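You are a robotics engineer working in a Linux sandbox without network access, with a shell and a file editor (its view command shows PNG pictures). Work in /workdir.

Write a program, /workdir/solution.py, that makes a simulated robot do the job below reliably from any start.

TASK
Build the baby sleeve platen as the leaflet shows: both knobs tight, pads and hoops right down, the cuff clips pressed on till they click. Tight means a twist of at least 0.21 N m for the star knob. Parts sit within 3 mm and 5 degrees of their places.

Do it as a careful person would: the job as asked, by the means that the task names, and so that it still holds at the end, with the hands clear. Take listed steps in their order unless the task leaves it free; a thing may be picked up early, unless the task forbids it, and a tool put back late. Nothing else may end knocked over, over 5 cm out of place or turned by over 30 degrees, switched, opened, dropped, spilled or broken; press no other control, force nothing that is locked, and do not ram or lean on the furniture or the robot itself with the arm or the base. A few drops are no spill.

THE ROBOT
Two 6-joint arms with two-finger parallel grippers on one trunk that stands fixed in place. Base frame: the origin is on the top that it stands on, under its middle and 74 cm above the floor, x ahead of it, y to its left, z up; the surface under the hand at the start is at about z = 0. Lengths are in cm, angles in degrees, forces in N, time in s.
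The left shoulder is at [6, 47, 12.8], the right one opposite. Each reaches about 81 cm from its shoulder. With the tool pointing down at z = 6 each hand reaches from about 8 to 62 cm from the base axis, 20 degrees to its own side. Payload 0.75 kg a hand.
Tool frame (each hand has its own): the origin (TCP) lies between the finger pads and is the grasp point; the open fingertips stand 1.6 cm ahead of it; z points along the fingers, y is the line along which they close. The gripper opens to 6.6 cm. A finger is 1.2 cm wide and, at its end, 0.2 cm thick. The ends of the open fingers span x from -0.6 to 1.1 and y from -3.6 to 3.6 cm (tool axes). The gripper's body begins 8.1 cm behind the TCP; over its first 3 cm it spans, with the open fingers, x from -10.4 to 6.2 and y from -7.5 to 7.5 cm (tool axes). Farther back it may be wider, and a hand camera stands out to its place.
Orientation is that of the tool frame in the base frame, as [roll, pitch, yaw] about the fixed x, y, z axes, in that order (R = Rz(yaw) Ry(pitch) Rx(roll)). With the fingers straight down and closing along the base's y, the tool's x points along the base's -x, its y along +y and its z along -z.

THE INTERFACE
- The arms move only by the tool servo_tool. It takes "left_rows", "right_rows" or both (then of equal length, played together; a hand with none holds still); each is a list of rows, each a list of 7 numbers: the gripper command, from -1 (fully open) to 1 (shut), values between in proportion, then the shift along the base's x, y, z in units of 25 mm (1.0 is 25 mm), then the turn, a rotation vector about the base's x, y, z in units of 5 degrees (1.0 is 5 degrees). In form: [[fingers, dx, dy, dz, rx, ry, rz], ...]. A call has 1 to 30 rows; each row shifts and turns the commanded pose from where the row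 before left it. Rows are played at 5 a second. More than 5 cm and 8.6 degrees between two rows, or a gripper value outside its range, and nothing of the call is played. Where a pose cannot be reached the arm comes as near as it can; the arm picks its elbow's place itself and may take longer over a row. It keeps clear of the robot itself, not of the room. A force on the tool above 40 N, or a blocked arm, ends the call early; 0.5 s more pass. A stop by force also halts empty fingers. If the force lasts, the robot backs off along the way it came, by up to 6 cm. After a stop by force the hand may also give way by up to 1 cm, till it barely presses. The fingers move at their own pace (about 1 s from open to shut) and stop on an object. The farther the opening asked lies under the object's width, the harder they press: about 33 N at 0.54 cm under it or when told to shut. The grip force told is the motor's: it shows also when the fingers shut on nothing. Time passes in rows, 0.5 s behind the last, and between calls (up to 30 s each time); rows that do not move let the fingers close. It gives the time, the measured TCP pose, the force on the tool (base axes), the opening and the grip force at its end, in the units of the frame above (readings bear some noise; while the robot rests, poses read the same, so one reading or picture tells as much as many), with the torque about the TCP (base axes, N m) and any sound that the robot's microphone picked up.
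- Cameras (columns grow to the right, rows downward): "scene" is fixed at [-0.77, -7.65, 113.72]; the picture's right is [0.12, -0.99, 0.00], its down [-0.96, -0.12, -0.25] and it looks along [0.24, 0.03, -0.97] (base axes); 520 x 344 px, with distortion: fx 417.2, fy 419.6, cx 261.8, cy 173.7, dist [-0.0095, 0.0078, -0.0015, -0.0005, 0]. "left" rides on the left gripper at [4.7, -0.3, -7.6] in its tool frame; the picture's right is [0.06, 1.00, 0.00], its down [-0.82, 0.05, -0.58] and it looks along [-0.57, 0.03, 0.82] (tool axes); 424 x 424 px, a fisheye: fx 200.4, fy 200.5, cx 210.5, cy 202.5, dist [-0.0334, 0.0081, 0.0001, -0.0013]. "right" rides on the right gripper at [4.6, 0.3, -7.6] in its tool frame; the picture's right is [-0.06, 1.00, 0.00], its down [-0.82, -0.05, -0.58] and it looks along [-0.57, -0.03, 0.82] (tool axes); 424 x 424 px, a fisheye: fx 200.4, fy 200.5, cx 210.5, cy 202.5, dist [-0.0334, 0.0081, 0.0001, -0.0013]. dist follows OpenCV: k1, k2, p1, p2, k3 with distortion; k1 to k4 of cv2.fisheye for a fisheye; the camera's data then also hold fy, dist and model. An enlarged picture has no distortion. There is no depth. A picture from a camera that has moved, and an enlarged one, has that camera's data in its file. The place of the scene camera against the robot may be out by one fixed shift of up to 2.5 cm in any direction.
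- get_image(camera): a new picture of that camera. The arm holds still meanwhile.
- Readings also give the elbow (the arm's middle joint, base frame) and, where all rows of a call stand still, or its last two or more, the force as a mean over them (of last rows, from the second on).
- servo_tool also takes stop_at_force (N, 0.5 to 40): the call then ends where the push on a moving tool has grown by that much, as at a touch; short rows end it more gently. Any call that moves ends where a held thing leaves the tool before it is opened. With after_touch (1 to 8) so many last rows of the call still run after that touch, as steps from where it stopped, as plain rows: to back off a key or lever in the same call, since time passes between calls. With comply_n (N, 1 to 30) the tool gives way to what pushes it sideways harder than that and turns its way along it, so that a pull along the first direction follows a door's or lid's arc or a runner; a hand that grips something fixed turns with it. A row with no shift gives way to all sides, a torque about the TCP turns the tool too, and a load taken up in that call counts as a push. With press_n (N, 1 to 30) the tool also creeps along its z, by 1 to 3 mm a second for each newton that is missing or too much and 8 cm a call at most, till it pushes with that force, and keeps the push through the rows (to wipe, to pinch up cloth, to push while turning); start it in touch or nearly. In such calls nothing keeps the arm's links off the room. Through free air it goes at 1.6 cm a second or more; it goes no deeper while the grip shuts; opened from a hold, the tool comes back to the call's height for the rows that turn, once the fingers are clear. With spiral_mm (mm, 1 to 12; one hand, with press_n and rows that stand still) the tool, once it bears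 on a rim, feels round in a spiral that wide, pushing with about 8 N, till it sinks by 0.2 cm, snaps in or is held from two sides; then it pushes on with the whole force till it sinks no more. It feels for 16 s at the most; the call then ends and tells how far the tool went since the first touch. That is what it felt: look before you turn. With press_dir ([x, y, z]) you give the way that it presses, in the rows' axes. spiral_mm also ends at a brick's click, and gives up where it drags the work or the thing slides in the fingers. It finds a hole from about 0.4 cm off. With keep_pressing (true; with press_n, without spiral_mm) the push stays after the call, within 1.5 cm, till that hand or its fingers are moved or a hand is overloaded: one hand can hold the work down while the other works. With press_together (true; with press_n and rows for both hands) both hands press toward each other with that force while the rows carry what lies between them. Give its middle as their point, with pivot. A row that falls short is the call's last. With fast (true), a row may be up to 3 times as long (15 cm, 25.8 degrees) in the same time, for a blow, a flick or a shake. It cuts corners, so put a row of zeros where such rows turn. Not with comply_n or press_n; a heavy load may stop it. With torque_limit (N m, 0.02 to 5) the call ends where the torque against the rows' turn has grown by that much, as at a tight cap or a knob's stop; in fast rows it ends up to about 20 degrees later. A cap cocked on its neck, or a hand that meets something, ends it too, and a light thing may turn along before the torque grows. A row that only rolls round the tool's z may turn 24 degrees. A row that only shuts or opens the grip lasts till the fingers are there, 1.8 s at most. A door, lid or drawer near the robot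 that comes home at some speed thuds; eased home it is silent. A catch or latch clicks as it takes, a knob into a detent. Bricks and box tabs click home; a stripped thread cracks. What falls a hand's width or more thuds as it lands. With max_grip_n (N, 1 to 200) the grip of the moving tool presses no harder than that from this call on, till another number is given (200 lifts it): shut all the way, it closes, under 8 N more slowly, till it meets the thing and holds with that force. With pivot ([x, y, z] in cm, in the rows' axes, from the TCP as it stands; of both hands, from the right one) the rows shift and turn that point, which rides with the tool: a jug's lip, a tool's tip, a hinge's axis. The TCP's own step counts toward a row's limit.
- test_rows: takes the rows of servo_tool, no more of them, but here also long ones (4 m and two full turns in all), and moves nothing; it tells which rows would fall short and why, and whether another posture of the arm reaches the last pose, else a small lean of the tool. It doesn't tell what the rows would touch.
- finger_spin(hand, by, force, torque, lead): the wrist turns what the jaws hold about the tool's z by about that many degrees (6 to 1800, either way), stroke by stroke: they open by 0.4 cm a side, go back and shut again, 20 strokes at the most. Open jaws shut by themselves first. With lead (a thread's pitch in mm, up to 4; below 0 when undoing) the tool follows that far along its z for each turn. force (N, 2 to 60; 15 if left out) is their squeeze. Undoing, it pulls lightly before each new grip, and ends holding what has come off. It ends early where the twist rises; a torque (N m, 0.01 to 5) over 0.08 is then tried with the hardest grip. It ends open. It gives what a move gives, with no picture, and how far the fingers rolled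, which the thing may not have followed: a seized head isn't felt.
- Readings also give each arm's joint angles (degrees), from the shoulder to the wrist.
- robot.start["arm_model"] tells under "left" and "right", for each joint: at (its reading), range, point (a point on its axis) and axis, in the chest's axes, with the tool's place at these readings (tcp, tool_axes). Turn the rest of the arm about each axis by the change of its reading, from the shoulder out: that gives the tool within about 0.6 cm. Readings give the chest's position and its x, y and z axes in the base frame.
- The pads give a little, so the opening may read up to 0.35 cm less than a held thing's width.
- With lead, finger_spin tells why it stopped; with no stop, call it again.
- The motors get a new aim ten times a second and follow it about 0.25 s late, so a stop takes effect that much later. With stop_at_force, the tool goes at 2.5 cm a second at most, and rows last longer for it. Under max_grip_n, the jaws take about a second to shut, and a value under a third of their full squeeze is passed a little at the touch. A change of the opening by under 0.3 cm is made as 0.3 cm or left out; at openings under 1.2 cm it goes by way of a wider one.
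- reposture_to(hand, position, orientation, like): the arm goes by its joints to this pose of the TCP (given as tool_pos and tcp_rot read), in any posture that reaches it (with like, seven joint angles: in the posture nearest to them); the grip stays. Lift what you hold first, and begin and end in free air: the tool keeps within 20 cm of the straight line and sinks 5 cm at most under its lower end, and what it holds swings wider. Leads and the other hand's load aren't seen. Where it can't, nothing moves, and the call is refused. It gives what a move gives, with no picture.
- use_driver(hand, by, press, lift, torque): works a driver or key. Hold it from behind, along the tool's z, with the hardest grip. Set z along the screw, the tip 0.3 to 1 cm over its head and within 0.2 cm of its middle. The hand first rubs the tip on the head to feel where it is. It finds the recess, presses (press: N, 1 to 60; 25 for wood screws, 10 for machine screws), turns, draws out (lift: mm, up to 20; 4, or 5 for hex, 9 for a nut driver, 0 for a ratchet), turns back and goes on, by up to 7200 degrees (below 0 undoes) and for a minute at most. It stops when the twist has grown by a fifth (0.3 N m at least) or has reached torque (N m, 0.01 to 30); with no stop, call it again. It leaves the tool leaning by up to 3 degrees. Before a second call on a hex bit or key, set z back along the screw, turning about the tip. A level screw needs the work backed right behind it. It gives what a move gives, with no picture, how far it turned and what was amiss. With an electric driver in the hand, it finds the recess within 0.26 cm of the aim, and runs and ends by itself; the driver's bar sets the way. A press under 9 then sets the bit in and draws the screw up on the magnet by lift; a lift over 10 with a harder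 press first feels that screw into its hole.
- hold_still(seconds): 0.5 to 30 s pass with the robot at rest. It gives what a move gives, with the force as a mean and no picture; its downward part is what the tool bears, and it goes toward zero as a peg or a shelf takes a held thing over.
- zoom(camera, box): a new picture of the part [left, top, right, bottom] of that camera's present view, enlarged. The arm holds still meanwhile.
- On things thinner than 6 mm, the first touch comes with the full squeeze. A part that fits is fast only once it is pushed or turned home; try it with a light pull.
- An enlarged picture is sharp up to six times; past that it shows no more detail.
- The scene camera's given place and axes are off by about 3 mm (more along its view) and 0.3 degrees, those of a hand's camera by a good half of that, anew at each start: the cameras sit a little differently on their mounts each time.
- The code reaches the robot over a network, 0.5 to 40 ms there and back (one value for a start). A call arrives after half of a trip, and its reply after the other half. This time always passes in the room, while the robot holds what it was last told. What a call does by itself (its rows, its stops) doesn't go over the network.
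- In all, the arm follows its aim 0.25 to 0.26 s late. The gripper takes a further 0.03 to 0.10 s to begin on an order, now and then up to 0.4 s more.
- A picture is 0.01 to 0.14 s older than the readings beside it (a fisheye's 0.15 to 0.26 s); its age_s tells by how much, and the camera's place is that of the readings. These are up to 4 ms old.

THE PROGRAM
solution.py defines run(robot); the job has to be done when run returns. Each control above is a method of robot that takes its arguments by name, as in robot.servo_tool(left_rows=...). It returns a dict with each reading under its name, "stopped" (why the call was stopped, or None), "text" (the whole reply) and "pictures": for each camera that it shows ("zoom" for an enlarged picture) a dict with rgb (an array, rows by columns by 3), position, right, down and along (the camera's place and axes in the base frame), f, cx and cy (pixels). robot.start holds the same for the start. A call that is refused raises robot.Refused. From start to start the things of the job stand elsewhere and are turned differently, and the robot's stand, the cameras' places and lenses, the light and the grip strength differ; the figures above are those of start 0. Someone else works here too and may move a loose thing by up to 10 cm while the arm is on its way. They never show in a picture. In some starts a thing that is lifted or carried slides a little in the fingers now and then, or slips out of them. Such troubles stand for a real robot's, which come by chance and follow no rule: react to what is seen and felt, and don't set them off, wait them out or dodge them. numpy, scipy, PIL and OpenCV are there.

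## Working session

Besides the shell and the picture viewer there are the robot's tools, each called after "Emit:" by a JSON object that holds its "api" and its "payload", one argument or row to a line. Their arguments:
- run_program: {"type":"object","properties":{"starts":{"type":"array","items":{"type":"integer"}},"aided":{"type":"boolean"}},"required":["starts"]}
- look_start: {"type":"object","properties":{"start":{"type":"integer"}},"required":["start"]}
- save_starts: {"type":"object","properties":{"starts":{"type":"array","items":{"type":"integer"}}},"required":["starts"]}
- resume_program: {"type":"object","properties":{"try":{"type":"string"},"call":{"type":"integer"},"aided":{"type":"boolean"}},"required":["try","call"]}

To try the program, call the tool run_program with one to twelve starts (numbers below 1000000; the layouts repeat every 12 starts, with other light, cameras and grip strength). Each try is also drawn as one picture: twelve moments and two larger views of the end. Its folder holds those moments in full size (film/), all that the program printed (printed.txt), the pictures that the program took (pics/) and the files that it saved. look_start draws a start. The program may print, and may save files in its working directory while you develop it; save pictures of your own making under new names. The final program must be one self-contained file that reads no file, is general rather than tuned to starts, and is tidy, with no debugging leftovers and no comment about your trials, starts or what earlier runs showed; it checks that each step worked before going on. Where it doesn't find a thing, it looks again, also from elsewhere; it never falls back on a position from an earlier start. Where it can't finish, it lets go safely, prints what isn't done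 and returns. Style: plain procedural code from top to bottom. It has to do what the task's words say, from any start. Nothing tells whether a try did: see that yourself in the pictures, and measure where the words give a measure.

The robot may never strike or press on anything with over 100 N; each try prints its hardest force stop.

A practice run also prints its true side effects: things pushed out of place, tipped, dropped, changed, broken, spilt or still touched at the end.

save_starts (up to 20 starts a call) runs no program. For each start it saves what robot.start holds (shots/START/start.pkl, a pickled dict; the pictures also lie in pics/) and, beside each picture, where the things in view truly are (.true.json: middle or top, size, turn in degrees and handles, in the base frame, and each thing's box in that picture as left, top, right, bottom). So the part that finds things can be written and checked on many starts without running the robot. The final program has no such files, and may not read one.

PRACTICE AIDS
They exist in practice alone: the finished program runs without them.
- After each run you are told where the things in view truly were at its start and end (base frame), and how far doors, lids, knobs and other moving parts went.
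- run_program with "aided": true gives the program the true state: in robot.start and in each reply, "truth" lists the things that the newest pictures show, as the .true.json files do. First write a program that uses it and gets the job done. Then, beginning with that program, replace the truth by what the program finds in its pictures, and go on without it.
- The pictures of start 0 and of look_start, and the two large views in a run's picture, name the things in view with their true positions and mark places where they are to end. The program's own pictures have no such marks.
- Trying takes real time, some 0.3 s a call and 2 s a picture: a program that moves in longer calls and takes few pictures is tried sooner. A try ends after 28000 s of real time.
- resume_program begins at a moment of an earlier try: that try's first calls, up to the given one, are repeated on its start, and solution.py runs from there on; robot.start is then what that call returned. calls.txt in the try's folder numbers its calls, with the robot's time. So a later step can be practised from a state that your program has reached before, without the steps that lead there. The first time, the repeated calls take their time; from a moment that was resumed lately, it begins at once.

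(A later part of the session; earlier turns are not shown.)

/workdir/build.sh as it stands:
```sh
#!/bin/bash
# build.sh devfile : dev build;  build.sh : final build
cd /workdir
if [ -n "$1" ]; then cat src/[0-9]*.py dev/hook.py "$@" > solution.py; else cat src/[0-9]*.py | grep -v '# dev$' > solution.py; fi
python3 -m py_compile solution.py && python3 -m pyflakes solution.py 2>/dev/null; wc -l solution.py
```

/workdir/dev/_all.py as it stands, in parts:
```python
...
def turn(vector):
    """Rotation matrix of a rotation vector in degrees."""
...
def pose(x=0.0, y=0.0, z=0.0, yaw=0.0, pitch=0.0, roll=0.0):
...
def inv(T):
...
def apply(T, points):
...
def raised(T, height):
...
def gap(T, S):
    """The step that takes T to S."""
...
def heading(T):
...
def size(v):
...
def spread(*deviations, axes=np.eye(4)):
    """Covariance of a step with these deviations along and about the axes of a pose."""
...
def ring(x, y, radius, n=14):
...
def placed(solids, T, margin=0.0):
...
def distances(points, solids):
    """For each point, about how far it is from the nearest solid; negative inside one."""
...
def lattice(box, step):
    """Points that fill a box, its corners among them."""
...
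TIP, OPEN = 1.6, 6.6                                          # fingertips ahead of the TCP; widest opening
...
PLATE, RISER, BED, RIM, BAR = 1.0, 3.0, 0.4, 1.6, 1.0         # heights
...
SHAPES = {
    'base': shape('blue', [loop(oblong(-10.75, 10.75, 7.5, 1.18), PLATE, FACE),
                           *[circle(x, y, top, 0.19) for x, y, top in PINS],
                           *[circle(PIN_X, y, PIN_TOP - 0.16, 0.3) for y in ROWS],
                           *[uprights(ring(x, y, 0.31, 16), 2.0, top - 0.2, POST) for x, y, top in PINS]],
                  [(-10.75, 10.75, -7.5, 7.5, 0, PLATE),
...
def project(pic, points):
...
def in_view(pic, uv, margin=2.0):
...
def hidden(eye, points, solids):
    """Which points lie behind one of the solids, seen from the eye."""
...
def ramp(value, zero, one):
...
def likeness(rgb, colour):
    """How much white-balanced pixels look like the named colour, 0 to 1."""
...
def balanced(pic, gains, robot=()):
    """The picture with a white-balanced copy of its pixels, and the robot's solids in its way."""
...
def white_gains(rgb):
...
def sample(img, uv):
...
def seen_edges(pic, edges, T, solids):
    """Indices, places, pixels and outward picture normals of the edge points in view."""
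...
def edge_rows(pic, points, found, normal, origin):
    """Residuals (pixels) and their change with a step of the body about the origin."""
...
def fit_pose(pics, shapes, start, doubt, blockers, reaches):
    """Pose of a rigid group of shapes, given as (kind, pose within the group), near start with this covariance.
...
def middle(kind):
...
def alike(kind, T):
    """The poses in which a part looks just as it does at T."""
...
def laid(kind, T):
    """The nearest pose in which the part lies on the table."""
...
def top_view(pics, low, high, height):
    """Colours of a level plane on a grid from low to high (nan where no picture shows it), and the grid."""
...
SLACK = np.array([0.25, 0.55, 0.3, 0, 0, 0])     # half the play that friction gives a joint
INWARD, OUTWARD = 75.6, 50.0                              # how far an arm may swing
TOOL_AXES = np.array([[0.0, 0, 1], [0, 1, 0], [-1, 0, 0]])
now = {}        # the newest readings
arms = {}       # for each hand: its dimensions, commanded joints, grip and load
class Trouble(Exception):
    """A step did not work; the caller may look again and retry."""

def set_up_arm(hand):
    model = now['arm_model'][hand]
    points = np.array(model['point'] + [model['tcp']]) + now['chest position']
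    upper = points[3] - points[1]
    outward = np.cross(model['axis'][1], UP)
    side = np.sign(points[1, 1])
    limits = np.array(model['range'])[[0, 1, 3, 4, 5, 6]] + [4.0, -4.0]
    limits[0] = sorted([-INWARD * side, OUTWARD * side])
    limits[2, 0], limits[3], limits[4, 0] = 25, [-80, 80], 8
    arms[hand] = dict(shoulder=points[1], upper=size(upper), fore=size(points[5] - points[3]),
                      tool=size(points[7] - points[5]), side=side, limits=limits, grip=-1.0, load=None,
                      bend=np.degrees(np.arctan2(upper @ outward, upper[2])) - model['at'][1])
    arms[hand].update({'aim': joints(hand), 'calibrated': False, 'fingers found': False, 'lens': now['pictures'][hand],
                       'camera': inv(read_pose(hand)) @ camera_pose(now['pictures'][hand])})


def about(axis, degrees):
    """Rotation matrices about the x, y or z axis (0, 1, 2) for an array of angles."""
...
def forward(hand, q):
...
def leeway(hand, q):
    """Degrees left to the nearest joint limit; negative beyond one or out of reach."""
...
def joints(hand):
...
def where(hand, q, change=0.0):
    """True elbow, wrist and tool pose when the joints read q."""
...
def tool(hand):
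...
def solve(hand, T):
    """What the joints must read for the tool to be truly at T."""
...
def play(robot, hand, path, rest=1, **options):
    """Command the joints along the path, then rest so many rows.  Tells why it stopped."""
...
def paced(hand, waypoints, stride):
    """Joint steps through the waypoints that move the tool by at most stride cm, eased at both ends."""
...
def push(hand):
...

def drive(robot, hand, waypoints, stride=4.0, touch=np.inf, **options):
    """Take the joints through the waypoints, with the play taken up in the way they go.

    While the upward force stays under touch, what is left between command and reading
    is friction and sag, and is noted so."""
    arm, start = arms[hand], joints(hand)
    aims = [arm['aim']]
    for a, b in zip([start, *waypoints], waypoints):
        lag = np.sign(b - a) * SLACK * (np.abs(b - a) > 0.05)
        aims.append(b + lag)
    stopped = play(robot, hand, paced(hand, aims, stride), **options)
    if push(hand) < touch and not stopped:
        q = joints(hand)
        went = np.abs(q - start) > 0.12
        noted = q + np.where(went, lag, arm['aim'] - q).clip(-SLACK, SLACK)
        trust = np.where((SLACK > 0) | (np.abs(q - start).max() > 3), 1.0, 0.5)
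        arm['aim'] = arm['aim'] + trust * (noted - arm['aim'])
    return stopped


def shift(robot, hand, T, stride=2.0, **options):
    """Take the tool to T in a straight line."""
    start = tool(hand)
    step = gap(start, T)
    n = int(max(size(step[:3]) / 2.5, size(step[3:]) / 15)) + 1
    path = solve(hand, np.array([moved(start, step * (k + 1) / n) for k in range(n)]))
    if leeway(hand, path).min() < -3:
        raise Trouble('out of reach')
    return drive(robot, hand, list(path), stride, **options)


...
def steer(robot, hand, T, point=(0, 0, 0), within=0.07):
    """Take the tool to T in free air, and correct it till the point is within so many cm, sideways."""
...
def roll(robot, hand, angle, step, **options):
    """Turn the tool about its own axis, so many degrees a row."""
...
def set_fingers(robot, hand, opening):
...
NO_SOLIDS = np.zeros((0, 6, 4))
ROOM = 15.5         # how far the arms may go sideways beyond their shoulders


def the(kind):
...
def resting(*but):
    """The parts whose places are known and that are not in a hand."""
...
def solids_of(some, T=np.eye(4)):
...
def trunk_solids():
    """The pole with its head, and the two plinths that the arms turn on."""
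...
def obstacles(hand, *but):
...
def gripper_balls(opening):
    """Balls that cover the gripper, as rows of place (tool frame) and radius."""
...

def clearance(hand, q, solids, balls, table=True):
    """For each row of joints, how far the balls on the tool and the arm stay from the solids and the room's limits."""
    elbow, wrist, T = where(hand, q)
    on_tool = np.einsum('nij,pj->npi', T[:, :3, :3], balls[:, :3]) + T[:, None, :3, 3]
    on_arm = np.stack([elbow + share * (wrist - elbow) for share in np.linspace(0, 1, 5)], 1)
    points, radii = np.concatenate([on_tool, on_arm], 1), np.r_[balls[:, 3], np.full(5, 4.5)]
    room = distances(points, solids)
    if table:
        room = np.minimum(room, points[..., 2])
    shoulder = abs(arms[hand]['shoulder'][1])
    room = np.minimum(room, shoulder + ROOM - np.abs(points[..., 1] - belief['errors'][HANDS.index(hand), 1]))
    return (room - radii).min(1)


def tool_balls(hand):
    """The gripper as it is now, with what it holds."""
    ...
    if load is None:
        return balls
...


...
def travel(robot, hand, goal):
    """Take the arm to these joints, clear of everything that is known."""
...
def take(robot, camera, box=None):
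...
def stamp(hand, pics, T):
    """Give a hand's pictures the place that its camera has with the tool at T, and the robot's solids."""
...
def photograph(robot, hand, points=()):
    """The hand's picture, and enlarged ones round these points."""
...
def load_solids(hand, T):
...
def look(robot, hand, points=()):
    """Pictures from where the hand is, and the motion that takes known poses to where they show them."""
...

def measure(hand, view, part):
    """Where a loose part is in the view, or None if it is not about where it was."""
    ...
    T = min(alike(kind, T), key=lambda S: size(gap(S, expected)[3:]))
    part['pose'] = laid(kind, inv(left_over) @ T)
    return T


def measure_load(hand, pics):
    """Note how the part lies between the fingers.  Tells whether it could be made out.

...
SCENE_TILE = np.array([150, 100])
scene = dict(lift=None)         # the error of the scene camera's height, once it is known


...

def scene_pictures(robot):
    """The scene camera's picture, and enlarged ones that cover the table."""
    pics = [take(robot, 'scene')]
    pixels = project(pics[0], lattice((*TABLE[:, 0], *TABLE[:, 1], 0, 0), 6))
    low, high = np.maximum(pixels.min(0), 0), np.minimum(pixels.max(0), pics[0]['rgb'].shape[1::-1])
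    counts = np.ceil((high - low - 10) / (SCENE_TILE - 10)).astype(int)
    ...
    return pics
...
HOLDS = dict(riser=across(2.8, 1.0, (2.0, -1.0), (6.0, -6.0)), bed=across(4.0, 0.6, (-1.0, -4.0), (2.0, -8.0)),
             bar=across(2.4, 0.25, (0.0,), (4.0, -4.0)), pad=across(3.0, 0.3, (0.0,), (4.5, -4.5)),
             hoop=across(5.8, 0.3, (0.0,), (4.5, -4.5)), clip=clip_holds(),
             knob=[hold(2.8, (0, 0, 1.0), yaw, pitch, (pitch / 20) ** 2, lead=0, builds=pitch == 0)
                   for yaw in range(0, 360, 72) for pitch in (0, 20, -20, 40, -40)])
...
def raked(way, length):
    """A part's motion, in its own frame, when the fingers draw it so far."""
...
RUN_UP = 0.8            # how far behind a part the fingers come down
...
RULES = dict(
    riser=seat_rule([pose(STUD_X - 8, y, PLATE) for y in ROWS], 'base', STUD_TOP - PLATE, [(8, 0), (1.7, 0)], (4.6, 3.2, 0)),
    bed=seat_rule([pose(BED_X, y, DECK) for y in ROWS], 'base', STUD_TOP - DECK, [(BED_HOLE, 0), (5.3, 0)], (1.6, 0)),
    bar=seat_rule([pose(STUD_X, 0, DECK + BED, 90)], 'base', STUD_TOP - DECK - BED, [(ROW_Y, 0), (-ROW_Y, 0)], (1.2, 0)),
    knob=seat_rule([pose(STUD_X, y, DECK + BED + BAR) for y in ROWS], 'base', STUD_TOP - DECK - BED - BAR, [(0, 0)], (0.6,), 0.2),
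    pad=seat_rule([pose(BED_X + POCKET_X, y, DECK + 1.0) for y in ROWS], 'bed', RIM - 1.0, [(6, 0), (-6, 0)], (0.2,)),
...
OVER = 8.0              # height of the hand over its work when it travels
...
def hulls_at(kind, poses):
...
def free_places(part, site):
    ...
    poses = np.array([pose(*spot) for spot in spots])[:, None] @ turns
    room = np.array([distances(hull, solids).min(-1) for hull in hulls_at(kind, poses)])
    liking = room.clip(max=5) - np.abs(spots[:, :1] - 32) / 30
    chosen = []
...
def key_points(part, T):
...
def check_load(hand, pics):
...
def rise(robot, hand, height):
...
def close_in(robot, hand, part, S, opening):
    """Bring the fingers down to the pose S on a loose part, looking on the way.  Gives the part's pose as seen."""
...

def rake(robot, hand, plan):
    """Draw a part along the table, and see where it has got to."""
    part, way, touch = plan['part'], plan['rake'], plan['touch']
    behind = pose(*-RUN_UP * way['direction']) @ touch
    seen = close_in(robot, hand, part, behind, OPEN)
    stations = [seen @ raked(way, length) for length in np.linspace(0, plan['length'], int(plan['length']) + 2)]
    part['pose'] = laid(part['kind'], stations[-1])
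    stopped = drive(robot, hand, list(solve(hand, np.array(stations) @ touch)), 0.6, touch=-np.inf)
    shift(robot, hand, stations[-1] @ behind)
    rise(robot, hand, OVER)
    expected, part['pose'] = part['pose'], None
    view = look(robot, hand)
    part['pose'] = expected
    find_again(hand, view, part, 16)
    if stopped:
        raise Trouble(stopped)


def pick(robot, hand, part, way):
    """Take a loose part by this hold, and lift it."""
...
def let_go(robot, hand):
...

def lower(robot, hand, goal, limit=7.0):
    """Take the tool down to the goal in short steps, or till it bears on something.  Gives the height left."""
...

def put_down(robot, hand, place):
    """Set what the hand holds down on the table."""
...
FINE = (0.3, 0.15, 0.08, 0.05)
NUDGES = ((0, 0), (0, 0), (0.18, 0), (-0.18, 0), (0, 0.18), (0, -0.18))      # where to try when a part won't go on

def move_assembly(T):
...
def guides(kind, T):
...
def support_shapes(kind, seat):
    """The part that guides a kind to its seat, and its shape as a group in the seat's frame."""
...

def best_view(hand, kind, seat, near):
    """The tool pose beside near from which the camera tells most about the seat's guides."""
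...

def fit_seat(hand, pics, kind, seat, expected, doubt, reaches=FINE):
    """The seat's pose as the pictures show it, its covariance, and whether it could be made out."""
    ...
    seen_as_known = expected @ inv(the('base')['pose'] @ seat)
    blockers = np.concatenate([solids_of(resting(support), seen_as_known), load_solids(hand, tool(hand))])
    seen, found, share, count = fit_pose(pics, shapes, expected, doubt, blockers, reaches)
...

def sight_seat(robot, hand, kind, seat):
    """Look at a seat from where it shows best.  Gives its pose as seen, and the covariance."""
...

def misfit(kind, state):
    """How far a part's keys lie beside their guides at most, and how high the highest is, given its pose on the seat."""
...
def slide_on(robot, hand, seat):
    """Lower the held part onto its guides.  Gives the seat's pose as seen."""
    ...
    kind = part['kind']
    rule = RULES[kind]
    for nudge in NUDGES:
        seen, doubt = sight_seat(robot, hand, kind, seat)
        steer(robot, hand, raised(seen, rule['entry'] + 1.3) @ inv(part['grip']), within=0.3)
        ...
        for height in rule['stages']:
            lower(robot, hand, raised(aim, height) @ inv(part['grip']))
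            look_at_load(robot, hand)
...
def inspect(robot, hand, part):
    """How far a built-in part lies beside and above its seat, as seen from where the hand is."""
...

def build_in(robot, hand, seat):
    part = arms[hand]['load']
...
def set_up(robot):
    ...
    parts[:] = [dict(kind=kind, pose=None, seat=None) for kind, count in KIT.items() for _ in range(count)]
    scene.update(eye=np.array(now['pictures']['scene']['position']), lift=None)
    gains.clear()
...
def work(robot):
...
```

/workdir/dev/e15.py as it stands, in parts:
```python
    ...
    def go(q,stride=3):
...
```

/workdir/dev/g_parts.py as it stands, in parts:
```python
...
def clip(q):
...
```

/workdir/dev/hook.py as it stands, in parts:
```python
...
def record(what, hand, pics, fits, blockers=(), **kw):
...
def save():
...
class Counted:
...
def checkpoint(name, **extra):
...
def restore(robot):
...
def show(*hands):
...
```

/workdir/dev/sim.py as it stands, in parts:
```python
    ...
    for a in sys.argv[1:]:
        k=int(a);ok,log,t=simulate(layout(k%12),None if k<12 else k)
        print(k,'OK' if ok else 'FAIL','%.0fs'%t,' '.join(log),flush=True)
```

```bash
cd /workdir; python3 - <<'EOF'
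def sub(f,old,new,n=1):
    s=open(f).read();assert s.count(old)>=1,(f,old);open(f,'w').write(s.replace(old,new) if n==0 else s.replace(old,new,n))
def cut(f,a,b,new):
    s=open(f).read();i=s.index(a);j=s.index(b,i) if b else len(s);open(f,'w').write(s[:i]+new+s[j:])
open('dev/ed.py','w').write('''def sub(f,old,new,n=1):
    f='/workdir/src/'+[g for g in __import__('os').listdir('/workdir/src') if g.startswith(f)][0]
    s=open(f).read();assert s.count(old)>=1,(f,old);open(f,'w').write(s.replace(old,new) if n==0 else s.replace(old,new,n))
def cut(f,a,b,new):
    f='/workdir/src/'+[g for g in __import__('os').listdir('/workdir/src') if g.startswith(f)][0]
    s=open(f).read();i=s.index(a);j=s.index(b,i+1) if b else len(s);open(f,'w').write(s[:i]+new+s[j:])
''')
exec(open('dev/ed.py').read())

# ---- arm
sub('30','''INWARD, OUTWARD''','''STIFFNESS = np.array([122, 440, 380, 90, 150, 25.0])      # of the joints, N cm per degree
INWARD, OUTWARD''')
cut('30','def drive(robot','def shift(robot','''def bearing(hand, q, force):
    """How far beyond q the joints must be commanded for the fingertips to push with this force."""
    tips = forward(hand, q + np.vstack([np.zeros(6), 0.01 * np.eye(6)]))[:, :3] @ [0, 0, TIP, 1]
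    return np.degrees((tips[1:] - tips[0]) / 0.01) @ force / STIFFNESS


def drive(robot, hand, waypoints, stride=4.0, touch=np.inf, force=(0, 0, 0), wobble=0.0, **options):
    """Take the joints through the waypoints, with the play taken up in the way they go.

    The fingertips push with the force at the end, and circle by wobble cm on the way.
    While the upward force stays under touch, what is left between command and reading
    is friction and sag, and is noted so."""
    arm, start = arms[hand], joints(hand)
    aims = [arm['aim']]
    for a, b in zip([start, *waypoints], waypoints):
        lag = np.sign(b - a) * SLACK * (np.abs(b - a) > 0.05)
        aims.append(b + lag + bearing(hand, b, force))
    path = paced(hand, aims, stride)
    rows = np.arange(len(path))
    radius = np.degrees(wobble / arm['tool']) * ramp(np.minimum(rows + 1, rows[::-1]), 0, 3)
    path[:, 3:5] += radius[:, None] * np.c_[np.cos(rows), np.sin(rows)]
    stopped = play(robot, hand, path, **options)
    if push(hand) < touch and not stopped and not any(force):
        q = joints(hand)
        went = np.abs(q - start) > 0.12
        noted = q + np.where(went, lag, arm['aim'] - q).clip(-SLACK, SLACK)
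        trust = np.where((SLACK > 0) | (np.abs(q - start).max() > 3), 1.0, 0.5)
        arm['aim'] = arm['aim'] + trust * (noted - arm['aim'])
    return stopped


''')

# ---- world
sub('40','''ROOM = 15.5         # how far the arms may go sideways beyond their shoulders
''','''scene = {}          # the scene camera's place and the error of its height; the table's sides
OVERHANG = 3.5      # how far the arms may go beyond the table's sides
''')
cut('40','def clearance(','def tool_balls','''def inside_sides(points):
    """How far points lie inside the nearer side of the table."""
    return np.minimum(points[..., 1] - scene['sides'][0], scene['sides'][1] - points[..., 1])


def clearance(hand, q, solids, balls, table=True):
    """For each row of joints, how far the balls on the tool and the arm stay from the solids and the room's limits."""
    elbow, wrist, T = where(hand, q)
    on_tool = np.einsum('nij,pj->npi', T[:, :3, :3], balls[:, :3]) + T[:, None, :3, 3]
    upper = about(2, q[:, 0]) @ about(1, q[:, 1])
    on_arm = np.stack([elbow + share * (wrist - elbow) for share in np.linspace(0, 1, 5)]
                      + [elbow + upper @ (-6, side, 0) for side in (3, -3)], 1)
    points, radii = np.concatenate([on_tool, on_arm], 1), np.r_[balls[:, 3], np.full(5, 4.5), 2.0, 2.0]
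    room = np.minimum(distances(points, solids), inside_sides(points) + OVERHANG)
    if table:
        room = np.minimum(room, points[..., 2])
    return (room - radii).min(1)


''')

# ---- look
sub('50','''scene = dict(lift=None)         # the error of the scene camera's height, once it is known
''','')
sub('50','''def scene_pictures(robot):''','''def find_sides(pic):
    """Widen the table's known sides to where the scene camera's picture shows its top."""
    view, points = top_view([pic], (0, -74), (70, 74), 0)
    across = points[0, (likeness(np.nan_to_num(view), 'teal') > 0.5).mean(0) > 0.15, 1]
    scene['sides'] = [across.min(initial=scene['sides'][0]), across.max(initial=scene['sides'][1])]


def scene_pictures(robot):''')
sub('50','''    pics = [take(robot, 'scene')]
''','''    pics = [take(robot, 'scene')]
    find_sides(pics[0])
''')
sub('50','''def measure(hand, view, part):''','''def turned_round(pics, T, blockers):
    """Whether a riser that is taken to be at T shows its holes at the other end."""
    evidence = 0
    for x in np.outer((1, -1), RULES['riser']['keys'][:, 0]).ravel():
        points = apply(T, np.c_[np.vstack([ring(x, 0, 0.18, 8), ring(x, 0, 0.75, 8)]), np.full(16, RISER)])
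        for pic in pics[::-1]:
            uv = project(pic, points)
            if in_view(pic, uv).all() and not hidden(pic['position'], points, np.concatenate([pic['robot'], blockers])).any():
                hole, top = np.split(sample(pic['img'], uv[None])[0], 2)
                contrast = np.linalg.norm(hole - top.mean(0), axis=1).mean() / (size(top.mean(0)) + 10)
                evidence += np.sign(x) * (min(contrast, 0.4) - 0.15)
                break
    return evidence < -0.1


def measure(hand, view, part):''')
sub('50','''    part['pose'] = laid(kind, inv(left_over) @ T)
    return T
''','''    part['pose'] = laid(kind, inv(left_over) @ T)
    if kind == 'riser' and turned_round(pics, T, blockers):
        part['pose'] = part['pose'] @ pose(yaw=180)
        raise Trouble('the riser lies the other way round')
    return T
''')
sub('80',"scene.update(eye=np.array(now['pictures']['scene']['position']), lift=None)","scene.update(eye=np.array(now['pictures']['scene']['position']), lift=None, sides=[-53.0, 53.0])")
sub('80','''        set_up_arm(hand)
''','''        set_up_arm(hand)
    find_sides(balanced(now['pictures']['scene'], white_gains(now['pictures']['scene']['rgb'])))
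''')

# ---- plan
sub('60','''    room = np.array([distances(hull, solids).min(-1) for hull in hulls_at(kind, poses)])
''','''    room = np.array([np.minimum(distances(hull, solids), inside_sides(hull) - 2).min(-1) for hull in hulls_at(kind, poses)])
''')

# ---- act
cut('70','def rake(robot','def pick(robot','''def rake(robot, hand, plan):
    """Draw a part along the table.  It has to be looked for afterwards."""
    part, way, touch = plan['part'], plan['rake'], plan['touch']
    behind = pose(*-RUN_UP * way['direction']) @ touch
    seen = close_in(robot, hand, part, behind, OPEN)
    part['pose'] = None
    for length in [*np.linspace(0, plan['length'], int(plan['length']) + 2), plan['length']]:
        station, drag = seen @ raked(way, length), np.multiply(now[hand + '_wrist_force'], (1, 1, 0))
        if size(drag) > 22 or drive(robot, hand, [solve(hand, station @ touch)], 0.6, force=-drag):
            raise Trouble("the %s won't slide" % part['kind'])
        print('  raked', gap(station @ touch, tool(hand)).round(2), now[hand + '_wrist_force'])  # dev
    shift(robot, hand, station @ behind)
    rise(robot, hand, OVER)


''')
cut('70','def lower(robot','def put_down(','''def lower(robot, hand, goal, limit=7.0, step=0.9, wobble=0.0):
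    """Take the tool down to the goal in short steps, or till it bears on something."""
    for _ in range(int(gap(goal, tool(hand))[2] / step) + 4):
        left = gap(goal, tool(hand))[2]
        if left < 0.08:
            break
        stopped = shift(robot, hand, raised(goal, max(left - step, -0.05)), 0.05 if wobble else 0.5, touch=3.5, wobble=wobble, rest=0)
        print('    lower', gap(goal, tool(hand)).round(2), now[hand + '_wrist_force'], stopped)  # dev
        if stopped or push(hand) > limit:
            break


def press(robot, hand, force):
    """Push straight down with the fingertips from where they bear, and ease off again.  Tells whether something clicked."""
    heard = ''
    for share in (0.4, 0.7, 1, 1, 0.1):
        drive(robot, hand, [joints(hand)], 0.2, force=(0, 0, -share * force), rest=2)
        heard += now['text']
        print('    press', tool(hand)[:3, 3].round(2), end='')  # dev
        show(hand)  # dev
    return 'click' in heard


''')
cut('70','def best_view(','def fit_seat(','''def best_view(hand, kind, seat, near, tried):
    """The tool pose beside near, and away from the tried ones, from which the camera tells most about the seat's guides."""
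    support, ((name, S),) = support_shapes(kind, seat)
    T, solids = the('base')['pose'] @ seat, placed(solids_of(resting(support)), pose(), GRAZE)
    poses = np.array([pose(*turn([0, 0, heading(T)]) @ step) @ near for step in lattice((-6, 6, -6, 6, 0, 0), 3)])
    q = solve(hand, poses)
    poses = poses[(leeway(hand, q) > 1) & (clearance(hand, q, obstacles(hand), tool_balls(hand)) > 1.5)]
    costs = []
    for P in poses:
        pic = dict(arms[hand]['lens'])
        stamp(hand, [pic], P)
        blockers = np.concatenate([pic['robot'], solids, load_solids(hand, P), placed(SHAPES[name]['solids'], T @ S, -0.03)])
        _, points, uv, normal = seen_edges(pic, SHAPES[name]['edges'], T @ S, blockers)
        variance = 0
        for guide in guides(kind, T):
            rows = edge_rows(pic, points, uv, normal, guide)[1]
            variance += np.trace(np.linalg.inv(np.linalg.inv(spread(0.3, 0.3, 0.2, 0.5, 0.5, 1.5)) + rows.T @ rows / 3)[:2, :2])
        repeats = sum(size(gap(P, before)[:3]) < 2 for before in tried)
        costs.append(variance / len(RULES[kind]['keys']) + (0.007 * size(gap(near, P)[:3])) ** 2 + 0.01 * repeats)
    print('  view', len(poses) and (gap(near, poses[np.argmin(costs)])[:2].round(1), np.sqrt(min(costs)).round(2)))  # dev
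    return poses[np.argmin(costs)] if costs else near


''')
sub('70','''NUDGES =''','''GRAZE = 0.2             # edges that pass so near to something are taken to be hidden
NUDGES =''')
sub('70',"blockers = np.concatenate([solids_of(resting(support), seen_as_known), load_solids(hand, tool(hand))])","blockers = np.concatenate([placed(solids_of(resting(support)), seen_as_known, GRAZE), load_solids(hand, tool(hand))])")
cut('70','def sight_seat(','def misfit(','''def sight_seat(robot, hand, kind, seat, tried):
    """Look at a seat from where it shows best.  Gives its pose as seen, and the covariance."""
    base, part = the('base'), arms[hand]['load']
    for _ in range(3):
        near = raised(base['pose'] @ seat, RULES[kind]['entry'] + 3.5) @ inv(part['grip'])
        tried.append(best_view(hand, kind, seat, near, tried))
        travel(robot, hand, solve(hand, tried[-1]))
        pics, left_over = look(robot, hand, [*guides(kind, base['pose'] @ seat), *key_points(part, tool(hand) @ part['grip'])])
        check_load(hand, pics)
        seen, doubt, made_out = fit_seat(hand, pics, kind, seat, left_over @ base['pose'] @ seat,
                                         spread(0.4, 0.4, 0.12, 0.35, 0.35, 2), (0.6, *FINE))
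        if made_out:
            if RULES[kind]['on'] == 'base':
                move_assembly(laid('base', inv(left_over) @ seen @ inv(seat)))
            return seen, doubt
    raise Trouble("can't make out the seat of the %s" % kind)


''')
sub('70','''    rule = RULES[kind]
    for nudge in NUDGES:
        seen, doubt = sight_seat(robot, hand, kind, seat)''','''    rule, tried = RULES[kind], []
    for nudge in NUDGES:
        seen, doubt = sight_seat(robot, hand, kind, seat, tried)''')
sub('70',"            lower(robot, hand, raised(aim, height) @ inv(part['grip']))","            lower(robot, hand, raised(aim, height) @ inv(part['grip']), wobble=0.16)")
cut('70','def build_in(',None,'''def free_roll(hand):
    """The least and the greatest roll of the wrist that the tool can go to from where it is."""
    q = np.tile(joints(hand), (57, 1))
    q[:, 5] = np.linspace(-168, 168, len(q))
    solids = np.concatenate([solids_of([p for p in resting() if p['seat'] is None and p['kind'] != 'base']), trunk_solids()])
    blocked = q[clearance(hand, q, solids, gripper_balls(4.0)) < 1, 5] - joints(hand)[5]
    return (max(joints(hand)[5] + blocked[blocked < 0].max(initial=-999) + 6, -168),
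            min(joints(hand)[5] + blocked[blocked > 0].min(initial=999) - 6, 168))


def twist(hand):
    """The torque against tightening, N m."""
    return now[hand + '_ft_torque'][2]


def screw_down(robot, hand, part):
    """Turn a knob that is gripped on its stud down, stroke by stroke, till it is tight."""
    way = HOLDS['knob'][0]
    for _ in range(30):
        least, greatest = free_roll(hand)
        stopped = roll(robot, hand, max(greatest - joints(hand)[5], 0), 5, torque_limit=0.25)
        print('  stroke', joints(hand)[5].round(), tool(hand)[:3, 3].round(2), stopped, end='')  # dev
        show(hand)  # dev
        if stopped:
            checkpoint('tight', hand=hand)  # dev
            for _ in range(12):
                if twist(hand) > 0.34:
                    return
                roll(robot, hand, 0.7, 1)
                print('  final', joints(hand)[5].round(1), end='')  # dev
                show(hand)  # dev
        knob = tool(hand) @ part['grip']
        set_fingers(robot, hand, 4.2)
        roll(robot, hand, -72 * ((joints(hand)[5] - least) // 72), 15)
        knob = min(alike('knob', knob), key=lambda S: size(gap(S @ way['pose'], tool(hand))[3:]))
        pics = photograph(robot, hand, [apply(knob, middle('knob'))])
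        seen, _, share, count = fit_pose(pics, [('knob', pose())], knob, spread(0.2, 0.2, 0.1, 1, 1, 6), NO_SOLIDS, FINE)
        record('knob', hand, pics, [([('knob', pose())], seen)])  # dev
        print('  knob', gap(knob, seen).round(2), round(share, 2), count, seen[:3, 3].round(2))  # dev
        if share < 0.5:
            raise Trouble("can't make out the knob on its stud")
        steer(robot, hand, pose(*seen[:3, 3], heading(seen)) @ way['pose'], within=0.1)
        part['grip'] = inv(tool(hand)) @ seen
        set_fingers(robot, hand, 0)
    raise Trouble("the knob won't get tight")


def build_in(robot, hand, seat):
    part = arms[hand]['load']
    seen = slide_on(robot, hand, seat)
    checkpoint(part['kind'] + ' on', hand=hand, seen=seen, seat=seat)  # dev
    if part['kind'] == 'knob':
        screw_down(robot, hand, part)
    if part['kind'] == 'clip':
        press(robot, hand, 25)
    part.update(seat=seat, pose=the('base')['pose'] @ seat)
    let_go(robot, hand)
    inspect(robot, hand, part)
''')
EOF
cat > dev/e14.py <<'EOF'

PATIENCE = 4
def run(robot):
    robot = Counted(robot)
    if 'STATE' in globals():
        extra = restore(robot)
    else:
        set_up(robot)
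    try:
        work(robot)
    finally:
        save()
EOF
./build.sh dev/e14.py; (export OMP_NUM_THREADS=1; python3 dev/sim.py 1 3 5 & python3 dev/sim.py 4 7 8; wait)
```

```text
2056 solution.py
4 FAIL 5s RAKE bed l 1.5@42 [1.  0.2 4.6](46) riserR4 riserL6 bedR5 STUCK bed [array([ 4.3, 22.9])]
1 OK 13s riserL3 riserR4 bedR7 [bed l 24,39 (14)] bedL4 barL11 knobL3 knobL3 padL6 padL8 hoopR6 hoopL7 [clip r 36,0 (16)] clipL4 [clip l 27,34 (25)] [clip l 27,36 (14)] clipL3
3 OK 14s RAKE pad r 2.5@15 [-2.5 -0.1  0. ](8) riserR3 riserL3 bedL3 [bed r 24,-36 (16)] bedR4 barL7 knobL3 knobR4 padR6 padL7 hoopL4 hoopR6 [clip l 27,36 (14)] clipL3 [clip r 26,-49 (24)] [clip r 27,-48 (14)] clipR3
5 OK 13s [pad l 39,48 (16)] riserL3 riserR5 bedR5 bedL5 barR11 knobR3 [knob l 39,-3 (16)] knobR4 padL3 padR8 hoopL4 hoopR5 [clip r 27,-48 (14)] clipR3 [clip l 25,35 (27)] [clip l 27,36 (16)] clipL5
7 OK 35s [pad r 36,-48 (14)] [hoop r 27,-27 (14)] RAKE base l 7.5@30 [  8.3  -3.5 -40.2](10) RAKE riser l 6.0@30 [ 4.   2.1 27.1](7) riserR4 riserL5 bedR4 bedL5 [bar r 27,21 (24)] barL4 knobL3 [knob r 45,0 (28)] [knob l 27,39 (15)] knobL3 padR3 padL6 hoopR3 hoopL5 [clip l 27,36 (15)] clipL3 [clip r 27,-49 (27)] [clip r 27,-48 (17)] clipR6
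8 OK 14s [pad l 27,48 (13)] RAKE bed l 4.5@30 [ 3.4 -2.9  0. ](6) riserR4 riserL8 bedL4 [bed r 21,-36 (15)] bedR4 barL9 knobR3 knobL8 padL2 padL6 hoopL3 hoopR8 [clip l 27,36 (14)] clipL3 [clip r 27,-48 (15)] clipR4
```

```bash
cd /workdir; sed -i 's/simulate(layout(k%12),None if k<12 else k)/simulate(layout(k%12),None if k<12 else k,k%12)/' dev/sim.py; cat > ev.sh <<'EOF'
#!/bin/bash
# ev.sh run : events of a run
grep -n -e PLAN -e Trying -e SLIP -e 'site' -e Traceback -e Error -e 'Not done' runs/$1*/printed.txt | sed -e 's/  */ /g' -e 's/\[ /[/g' -e 's/(the readings.*//' | cut -c1-${W:-130}
EOF
cat > seg.sh <<'EOF'
#!/bin/bash
# seg.sh run from,to
sed -n "$2p" runs/$1*/printed.txt | grep -v -e surprise -e travel -e '  find ' ${X:+-e "$X"} | awk '/\[rec/{printf " #%s", $2; next}{printf "\n%s", $0}' | sed -e 's/  */ /g' -e 's/\[ /[/g' -e 's/ \]/]/g' -e 's/ None$//' -e 's/(the readings[^]]*//' -e 's/np.float64//' | cut -c1-${W:-150}
EOF
chmod +x ev.sh seg.sh
```

```text
(no output)
```

Emit:
{"api": "run_program", "payload": {
  "starts": [1]
}}

```text
start 1: the program ran to its end; ended at 1242 s after 1058 calls; force stops 0; side effects: bp bed1 is still touched; picture: runs/027_start1/film.png
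truly, at the start (base frame, cm): platen base middle [20.4, 7.0, 3.2], turned 40.0 degrees; bed riser middle [30.4, 33.6, 1.5], turned -103.0 degrees; sleeve bed middle [11.1, 29.4, 0.8], turned 175.0 degrees; bed pad middle [39.2, 15.0, 0.5], turned -90.0 degrees; small hoop middle [43.1, 33.4, 0.7], turned -129.0 degrees; bed riser middle [28.2, -17.7, 1.5], turned -66.0 degrees; sleeve bed middle [11.4, -26.4, 0.8], turned 122.0 degrees; bed pad middle [37.0, -3.4, 0.5], turned -91.0 degrees; small hoop middle [41.3, -23.0, 0.7], turned 93.0 degrees; bridge bar middle [45.5, 0.8, 0.5], turned 163.0 degrees; cuff clip middle [21.4, 50.2, 0.8], turned 50.0 degrees; star knob middle [42.4, 47.5, 1.2], turned -125.0 degrees; cuff clip middle [28.1, -34.9, 0.8], turned 79.0 degrees; leaflet middle [63.1, 10.3, 13.3], turned -90.0 degrees
truly, at the end (base frame, cm): platen base middle [20.2, 7.4, 3.2], turned 42.0 degrees; bed riser middle [17.5, 10.9, 2.5], turned 42.0 degrees; sleeve bed middle [20.7, 1.9, 4.8], turned 42.0 degrees; bed pad middle [39.2, 15.0, 0.5], turned -90.0 degrees; small hoop middle [43.1, 33.4, 0.7], turned -129.0 degrees; bed riser middle [23.3, 4.2, 2.5], turned 42.0 degrees; sleeve bed middle [14.8, 8.4, 5.1], turned 43.0 degrees; bed pad middle [37.0, -3.4, 0.5], turned -91.0 degrees; small hoop middle [41.3, -23.0, 0.7], turned 93.0 degrees; bridge bar middle [26.3, 13.0, 4.9], turned -138.0 degrees; cuff clip middle [21.4, 50.2, 0.8], turned 50.0 degrees; star knob middle [23.3, 16.3, 6.6], turned 56.0 degrees; cuff clip middle [28.1, -34.9, 0.8], turned 79.0 degrees; star knob middle [29.4, 9.6, 6.6], turned -110.0 degrees
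0.03 0.06 0.08 0.03]
    [rec 256 t=1207 cpu=49]
    surprise 18.3
  find knob [35.4 -8.1  1.1] 5 0.59 42 0.75
  find knob [37.6 20.5  1.1] -5 0.47 40 0.75
  find knob [35.5  2.9  1.1] 0 0.4 34 0.75
  travel left [-64.  28.  51.  -6. 101. 112.] ways 1 room 11.7 2.5
  orient left [ 0.02 -0.26 -0.28 -0.94  0.68 -0.49] 0.56 770 sd [0.01 0.02 0.02 0.13 0.11 0.05]
    [rec 257 t=1209 cpu=50]
    surprise 17.1
  find knob [35.1 -8.6  1.1] 25 0.47 37 0.75
  find knob [35.3  2.4  1.1] 43 0.44 31 0.31
  find knob [37.3  9.2  1.1] 38 0.47 37 0.56
  travel left [  7. -23. 115.  -5.  88. 138.] ways 1 room 9.5 2.5
  orient left [ 0.04  0.   -0.18 -0.47 -0.43  0.15] 0.92 277 sd [0.05 0.03 0.09 0.3  0.38 0.13]
    [rec 258 t=1213 cpu=50]
    surprise 1.8
  find knob [31.2 34.5  1.1] 36 0.0 0 0.0
  find knob [15.3 50.4  1.1] 54 0.0 0 0.06
  find knob [ 8.  37.1  1.1] -1 0.22 16 0.5
  travel left [  0. -20. 100.   0. 100.   0.] ways 1 room 8.9 2.5
  travel right [  44.   -0.   94.   12.  100. -136.] ways 1 room 2.7 2.1
  orient right [ 0.05 -0.   -0.1  -0.16  0.07 -0.23] 0.75 564 sd [0.02 0.03 0.04 0.11 0.17 0.07]
    [rec 259 t=1224 cpu=50]
    surprise 1.1
  find knob [ 6.2 -8.4  1.1] 48 0.05 1 0.31
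  find knob [  5.4 -34.3   1.2] 24 0.1 2 0.31
  travel right [  16.   14.   73.   -2.   92. -164.] ways 1 room 7.1 2.5
  orient right [-0.07  0.13  0.54 -0.95 -1.14  0.58] 0.97 265 sd [0.05 0.04 0.2  0.37 0.53 0.14]
    [rec 260 t=1227 cpu=50]
    surprise 6.9
  find knob [ 37.5 -44.4   1.1] 0 0.0 0 0.12
  find knob [ 36.1 -10.1   1.1] 48 0.27 16 0.81
  travel right [  50.   35.   40.   -2.  104. -131.] ways 1 room 7.9 2.5
  orient right [ 0.04 -0.11 -0.09  0.64  0.08 -0.38] 0.63 709 sd [0.01 0.03 0.03 0.11 0.1  0.03]
    [rec 261 t=1229 cpu=51]
    surprise 5.0
  find knob [35.4 -8.4  1.1] 25 0.43 40 0.75
  find knob [35.4  2.5  1.1] 66 0.42 39 0.75
  find knob [37.4  9.4  1.1] 1 0.43 38 0.88
  travel right [  67.   27.   53.   -2.   99. -113.] ways 1 room 12.3 2.5
  orient right [ 0.18 -0.   -0.07  0.64 -0.33  0.11] 0.43 576 sd [0.01 0.01 0.02 0.11 0.1  0.04]
    [rec 262 t=1232 cpu=51]
    surprise 5.1
  find knob [35.1 -8.1  1.1] 26 0.37 32 0.75
  find knob [35.2  2.7  1.1] 45 0.36 33 0.75
  find knob [37.3  9.6  1.1] 23 0.42 36 0.75
  travel right [ 25.   0.  94.  -9. 104. 159.] ways 1 room 5.8 2.5
  orient right [-0.07 -0.01  0.09  0.31 -0.19  0.37] 0.85 71 sd [0.07 0.06 0.26 1.68 1.81 0.59]
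    [rec 263 t=1242 cpu=51]
    surprise 0.8
Trying again: can't find the knob
```

```bash
cd /workdir; ./ev.sh 027; grep -n MARK runs/027*/printed.txt | tr '\n' ' '
```

```text
100: site 4.0
101:PLAN bed right rake None [15.9 -22. 0. ] 5.5
138: site 4.0
139:PLAN bed right 7 False [33. -45. 0.] 16.8
175: site 4.0
177:PLAN riser left 7 True [0.2 4.5 1. ] 2.6
221: load riser [0.19 0.02 -0.1 -0.35 -8.97 0.29] 0.98 242 SLIPPED
267:PLAN riser right 7 True [0.2 -4.5 1. ] 4.4
337:PLAN bed left 0 True [-3.4 -4.5 4. ] 4.2
359: load bed [0.06 -0.03 0.29 -1.68 0.45 0.25] 0.89 392 SLIPPED
398:PLAN bed right 7 False [27. -15. 0.] 19.2
435:PLAN bed left 3 True [-3.4 4.5 4. ] 8.5
457: load bed [-0.18 0.02 -0.2 0.04 -0.39 0.09] 0.73 298 SLIPPED
478: load bed [-0.06 0.01 0.04 0.33 2.53 0. ] 0.83 345 SLIPPED
498: load bed [-0.05 0. 0.02 0.1 2.57 -0.17] 0.8 339 SLIPPED
548:PLAN bar left 9 True [8.2 0. 4.4] 7.1
600:Trying again: can't make out the seat of the bar
612:PLAN bar left 0 True [8.2 0. 4.4] 3.2
666: load bar [0.12 0.03 -0.12 0.55 -6.43 0.07] 0.98 243 SLIPPED
752:PLAN knob left 20 True [8.2 4.5 5.4] 2.8
849:PLAN knob right 10 False [30. 0. 0.] 15.8
886:PLAN knob left 0 True [8.2 -4.5 5.4] 3.9
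981:Trying again: out of reach
1067:Trying again: can't find the knob
1153:Trying again: can't find the knob
1:  MARK 0 riser call 0 131:  MARK 1 riser call 84 164:  MARK 2 bed held call 122 174:  MARK 3 riser call 130 202:  MARK 4 riser held call 151 256:  MARK 5 riser on call 207 265:  MARK 6 riser call 213 292:  MARK 7 riser held call 235 326:  MARK 8 riser on call 270 335:  MARK 9 bed call 276 362:  MARK 10 bed held call 299 387:  MARK 11 bed on call 322 396:  MARK 12 bed call 328 423:  MARK 13 bed held call 352 433:  MARK 14 bed call 362 460:  MARK 15 bed held call 385 538:  MARK 16 bed on call 457 546:  MARK 17 bar call 462 572:  MARK 18 bar held call 484 601:  MARK 19 bar call 502 636:  MARK 20 bar held call 534 741:  MARK 21 bar on call 638 750:  MARK 22 knob call 645 776:  MARK 23 knob held call 663 796:  MARK 24 knob on call 675 830:  MARK 25 tight call 748 847:  MARK 26 knob call 761 874:  MARK 27 knob held call 782 884:  MARK 28 knob call 791 911:  MARK 29 knob held call 814 932:  MARK 30 knob on call 831 966:  MARK 31 tight call 903 982:  MARK 32 knob call 919 1068:  MARK 33 knob call 989 
```

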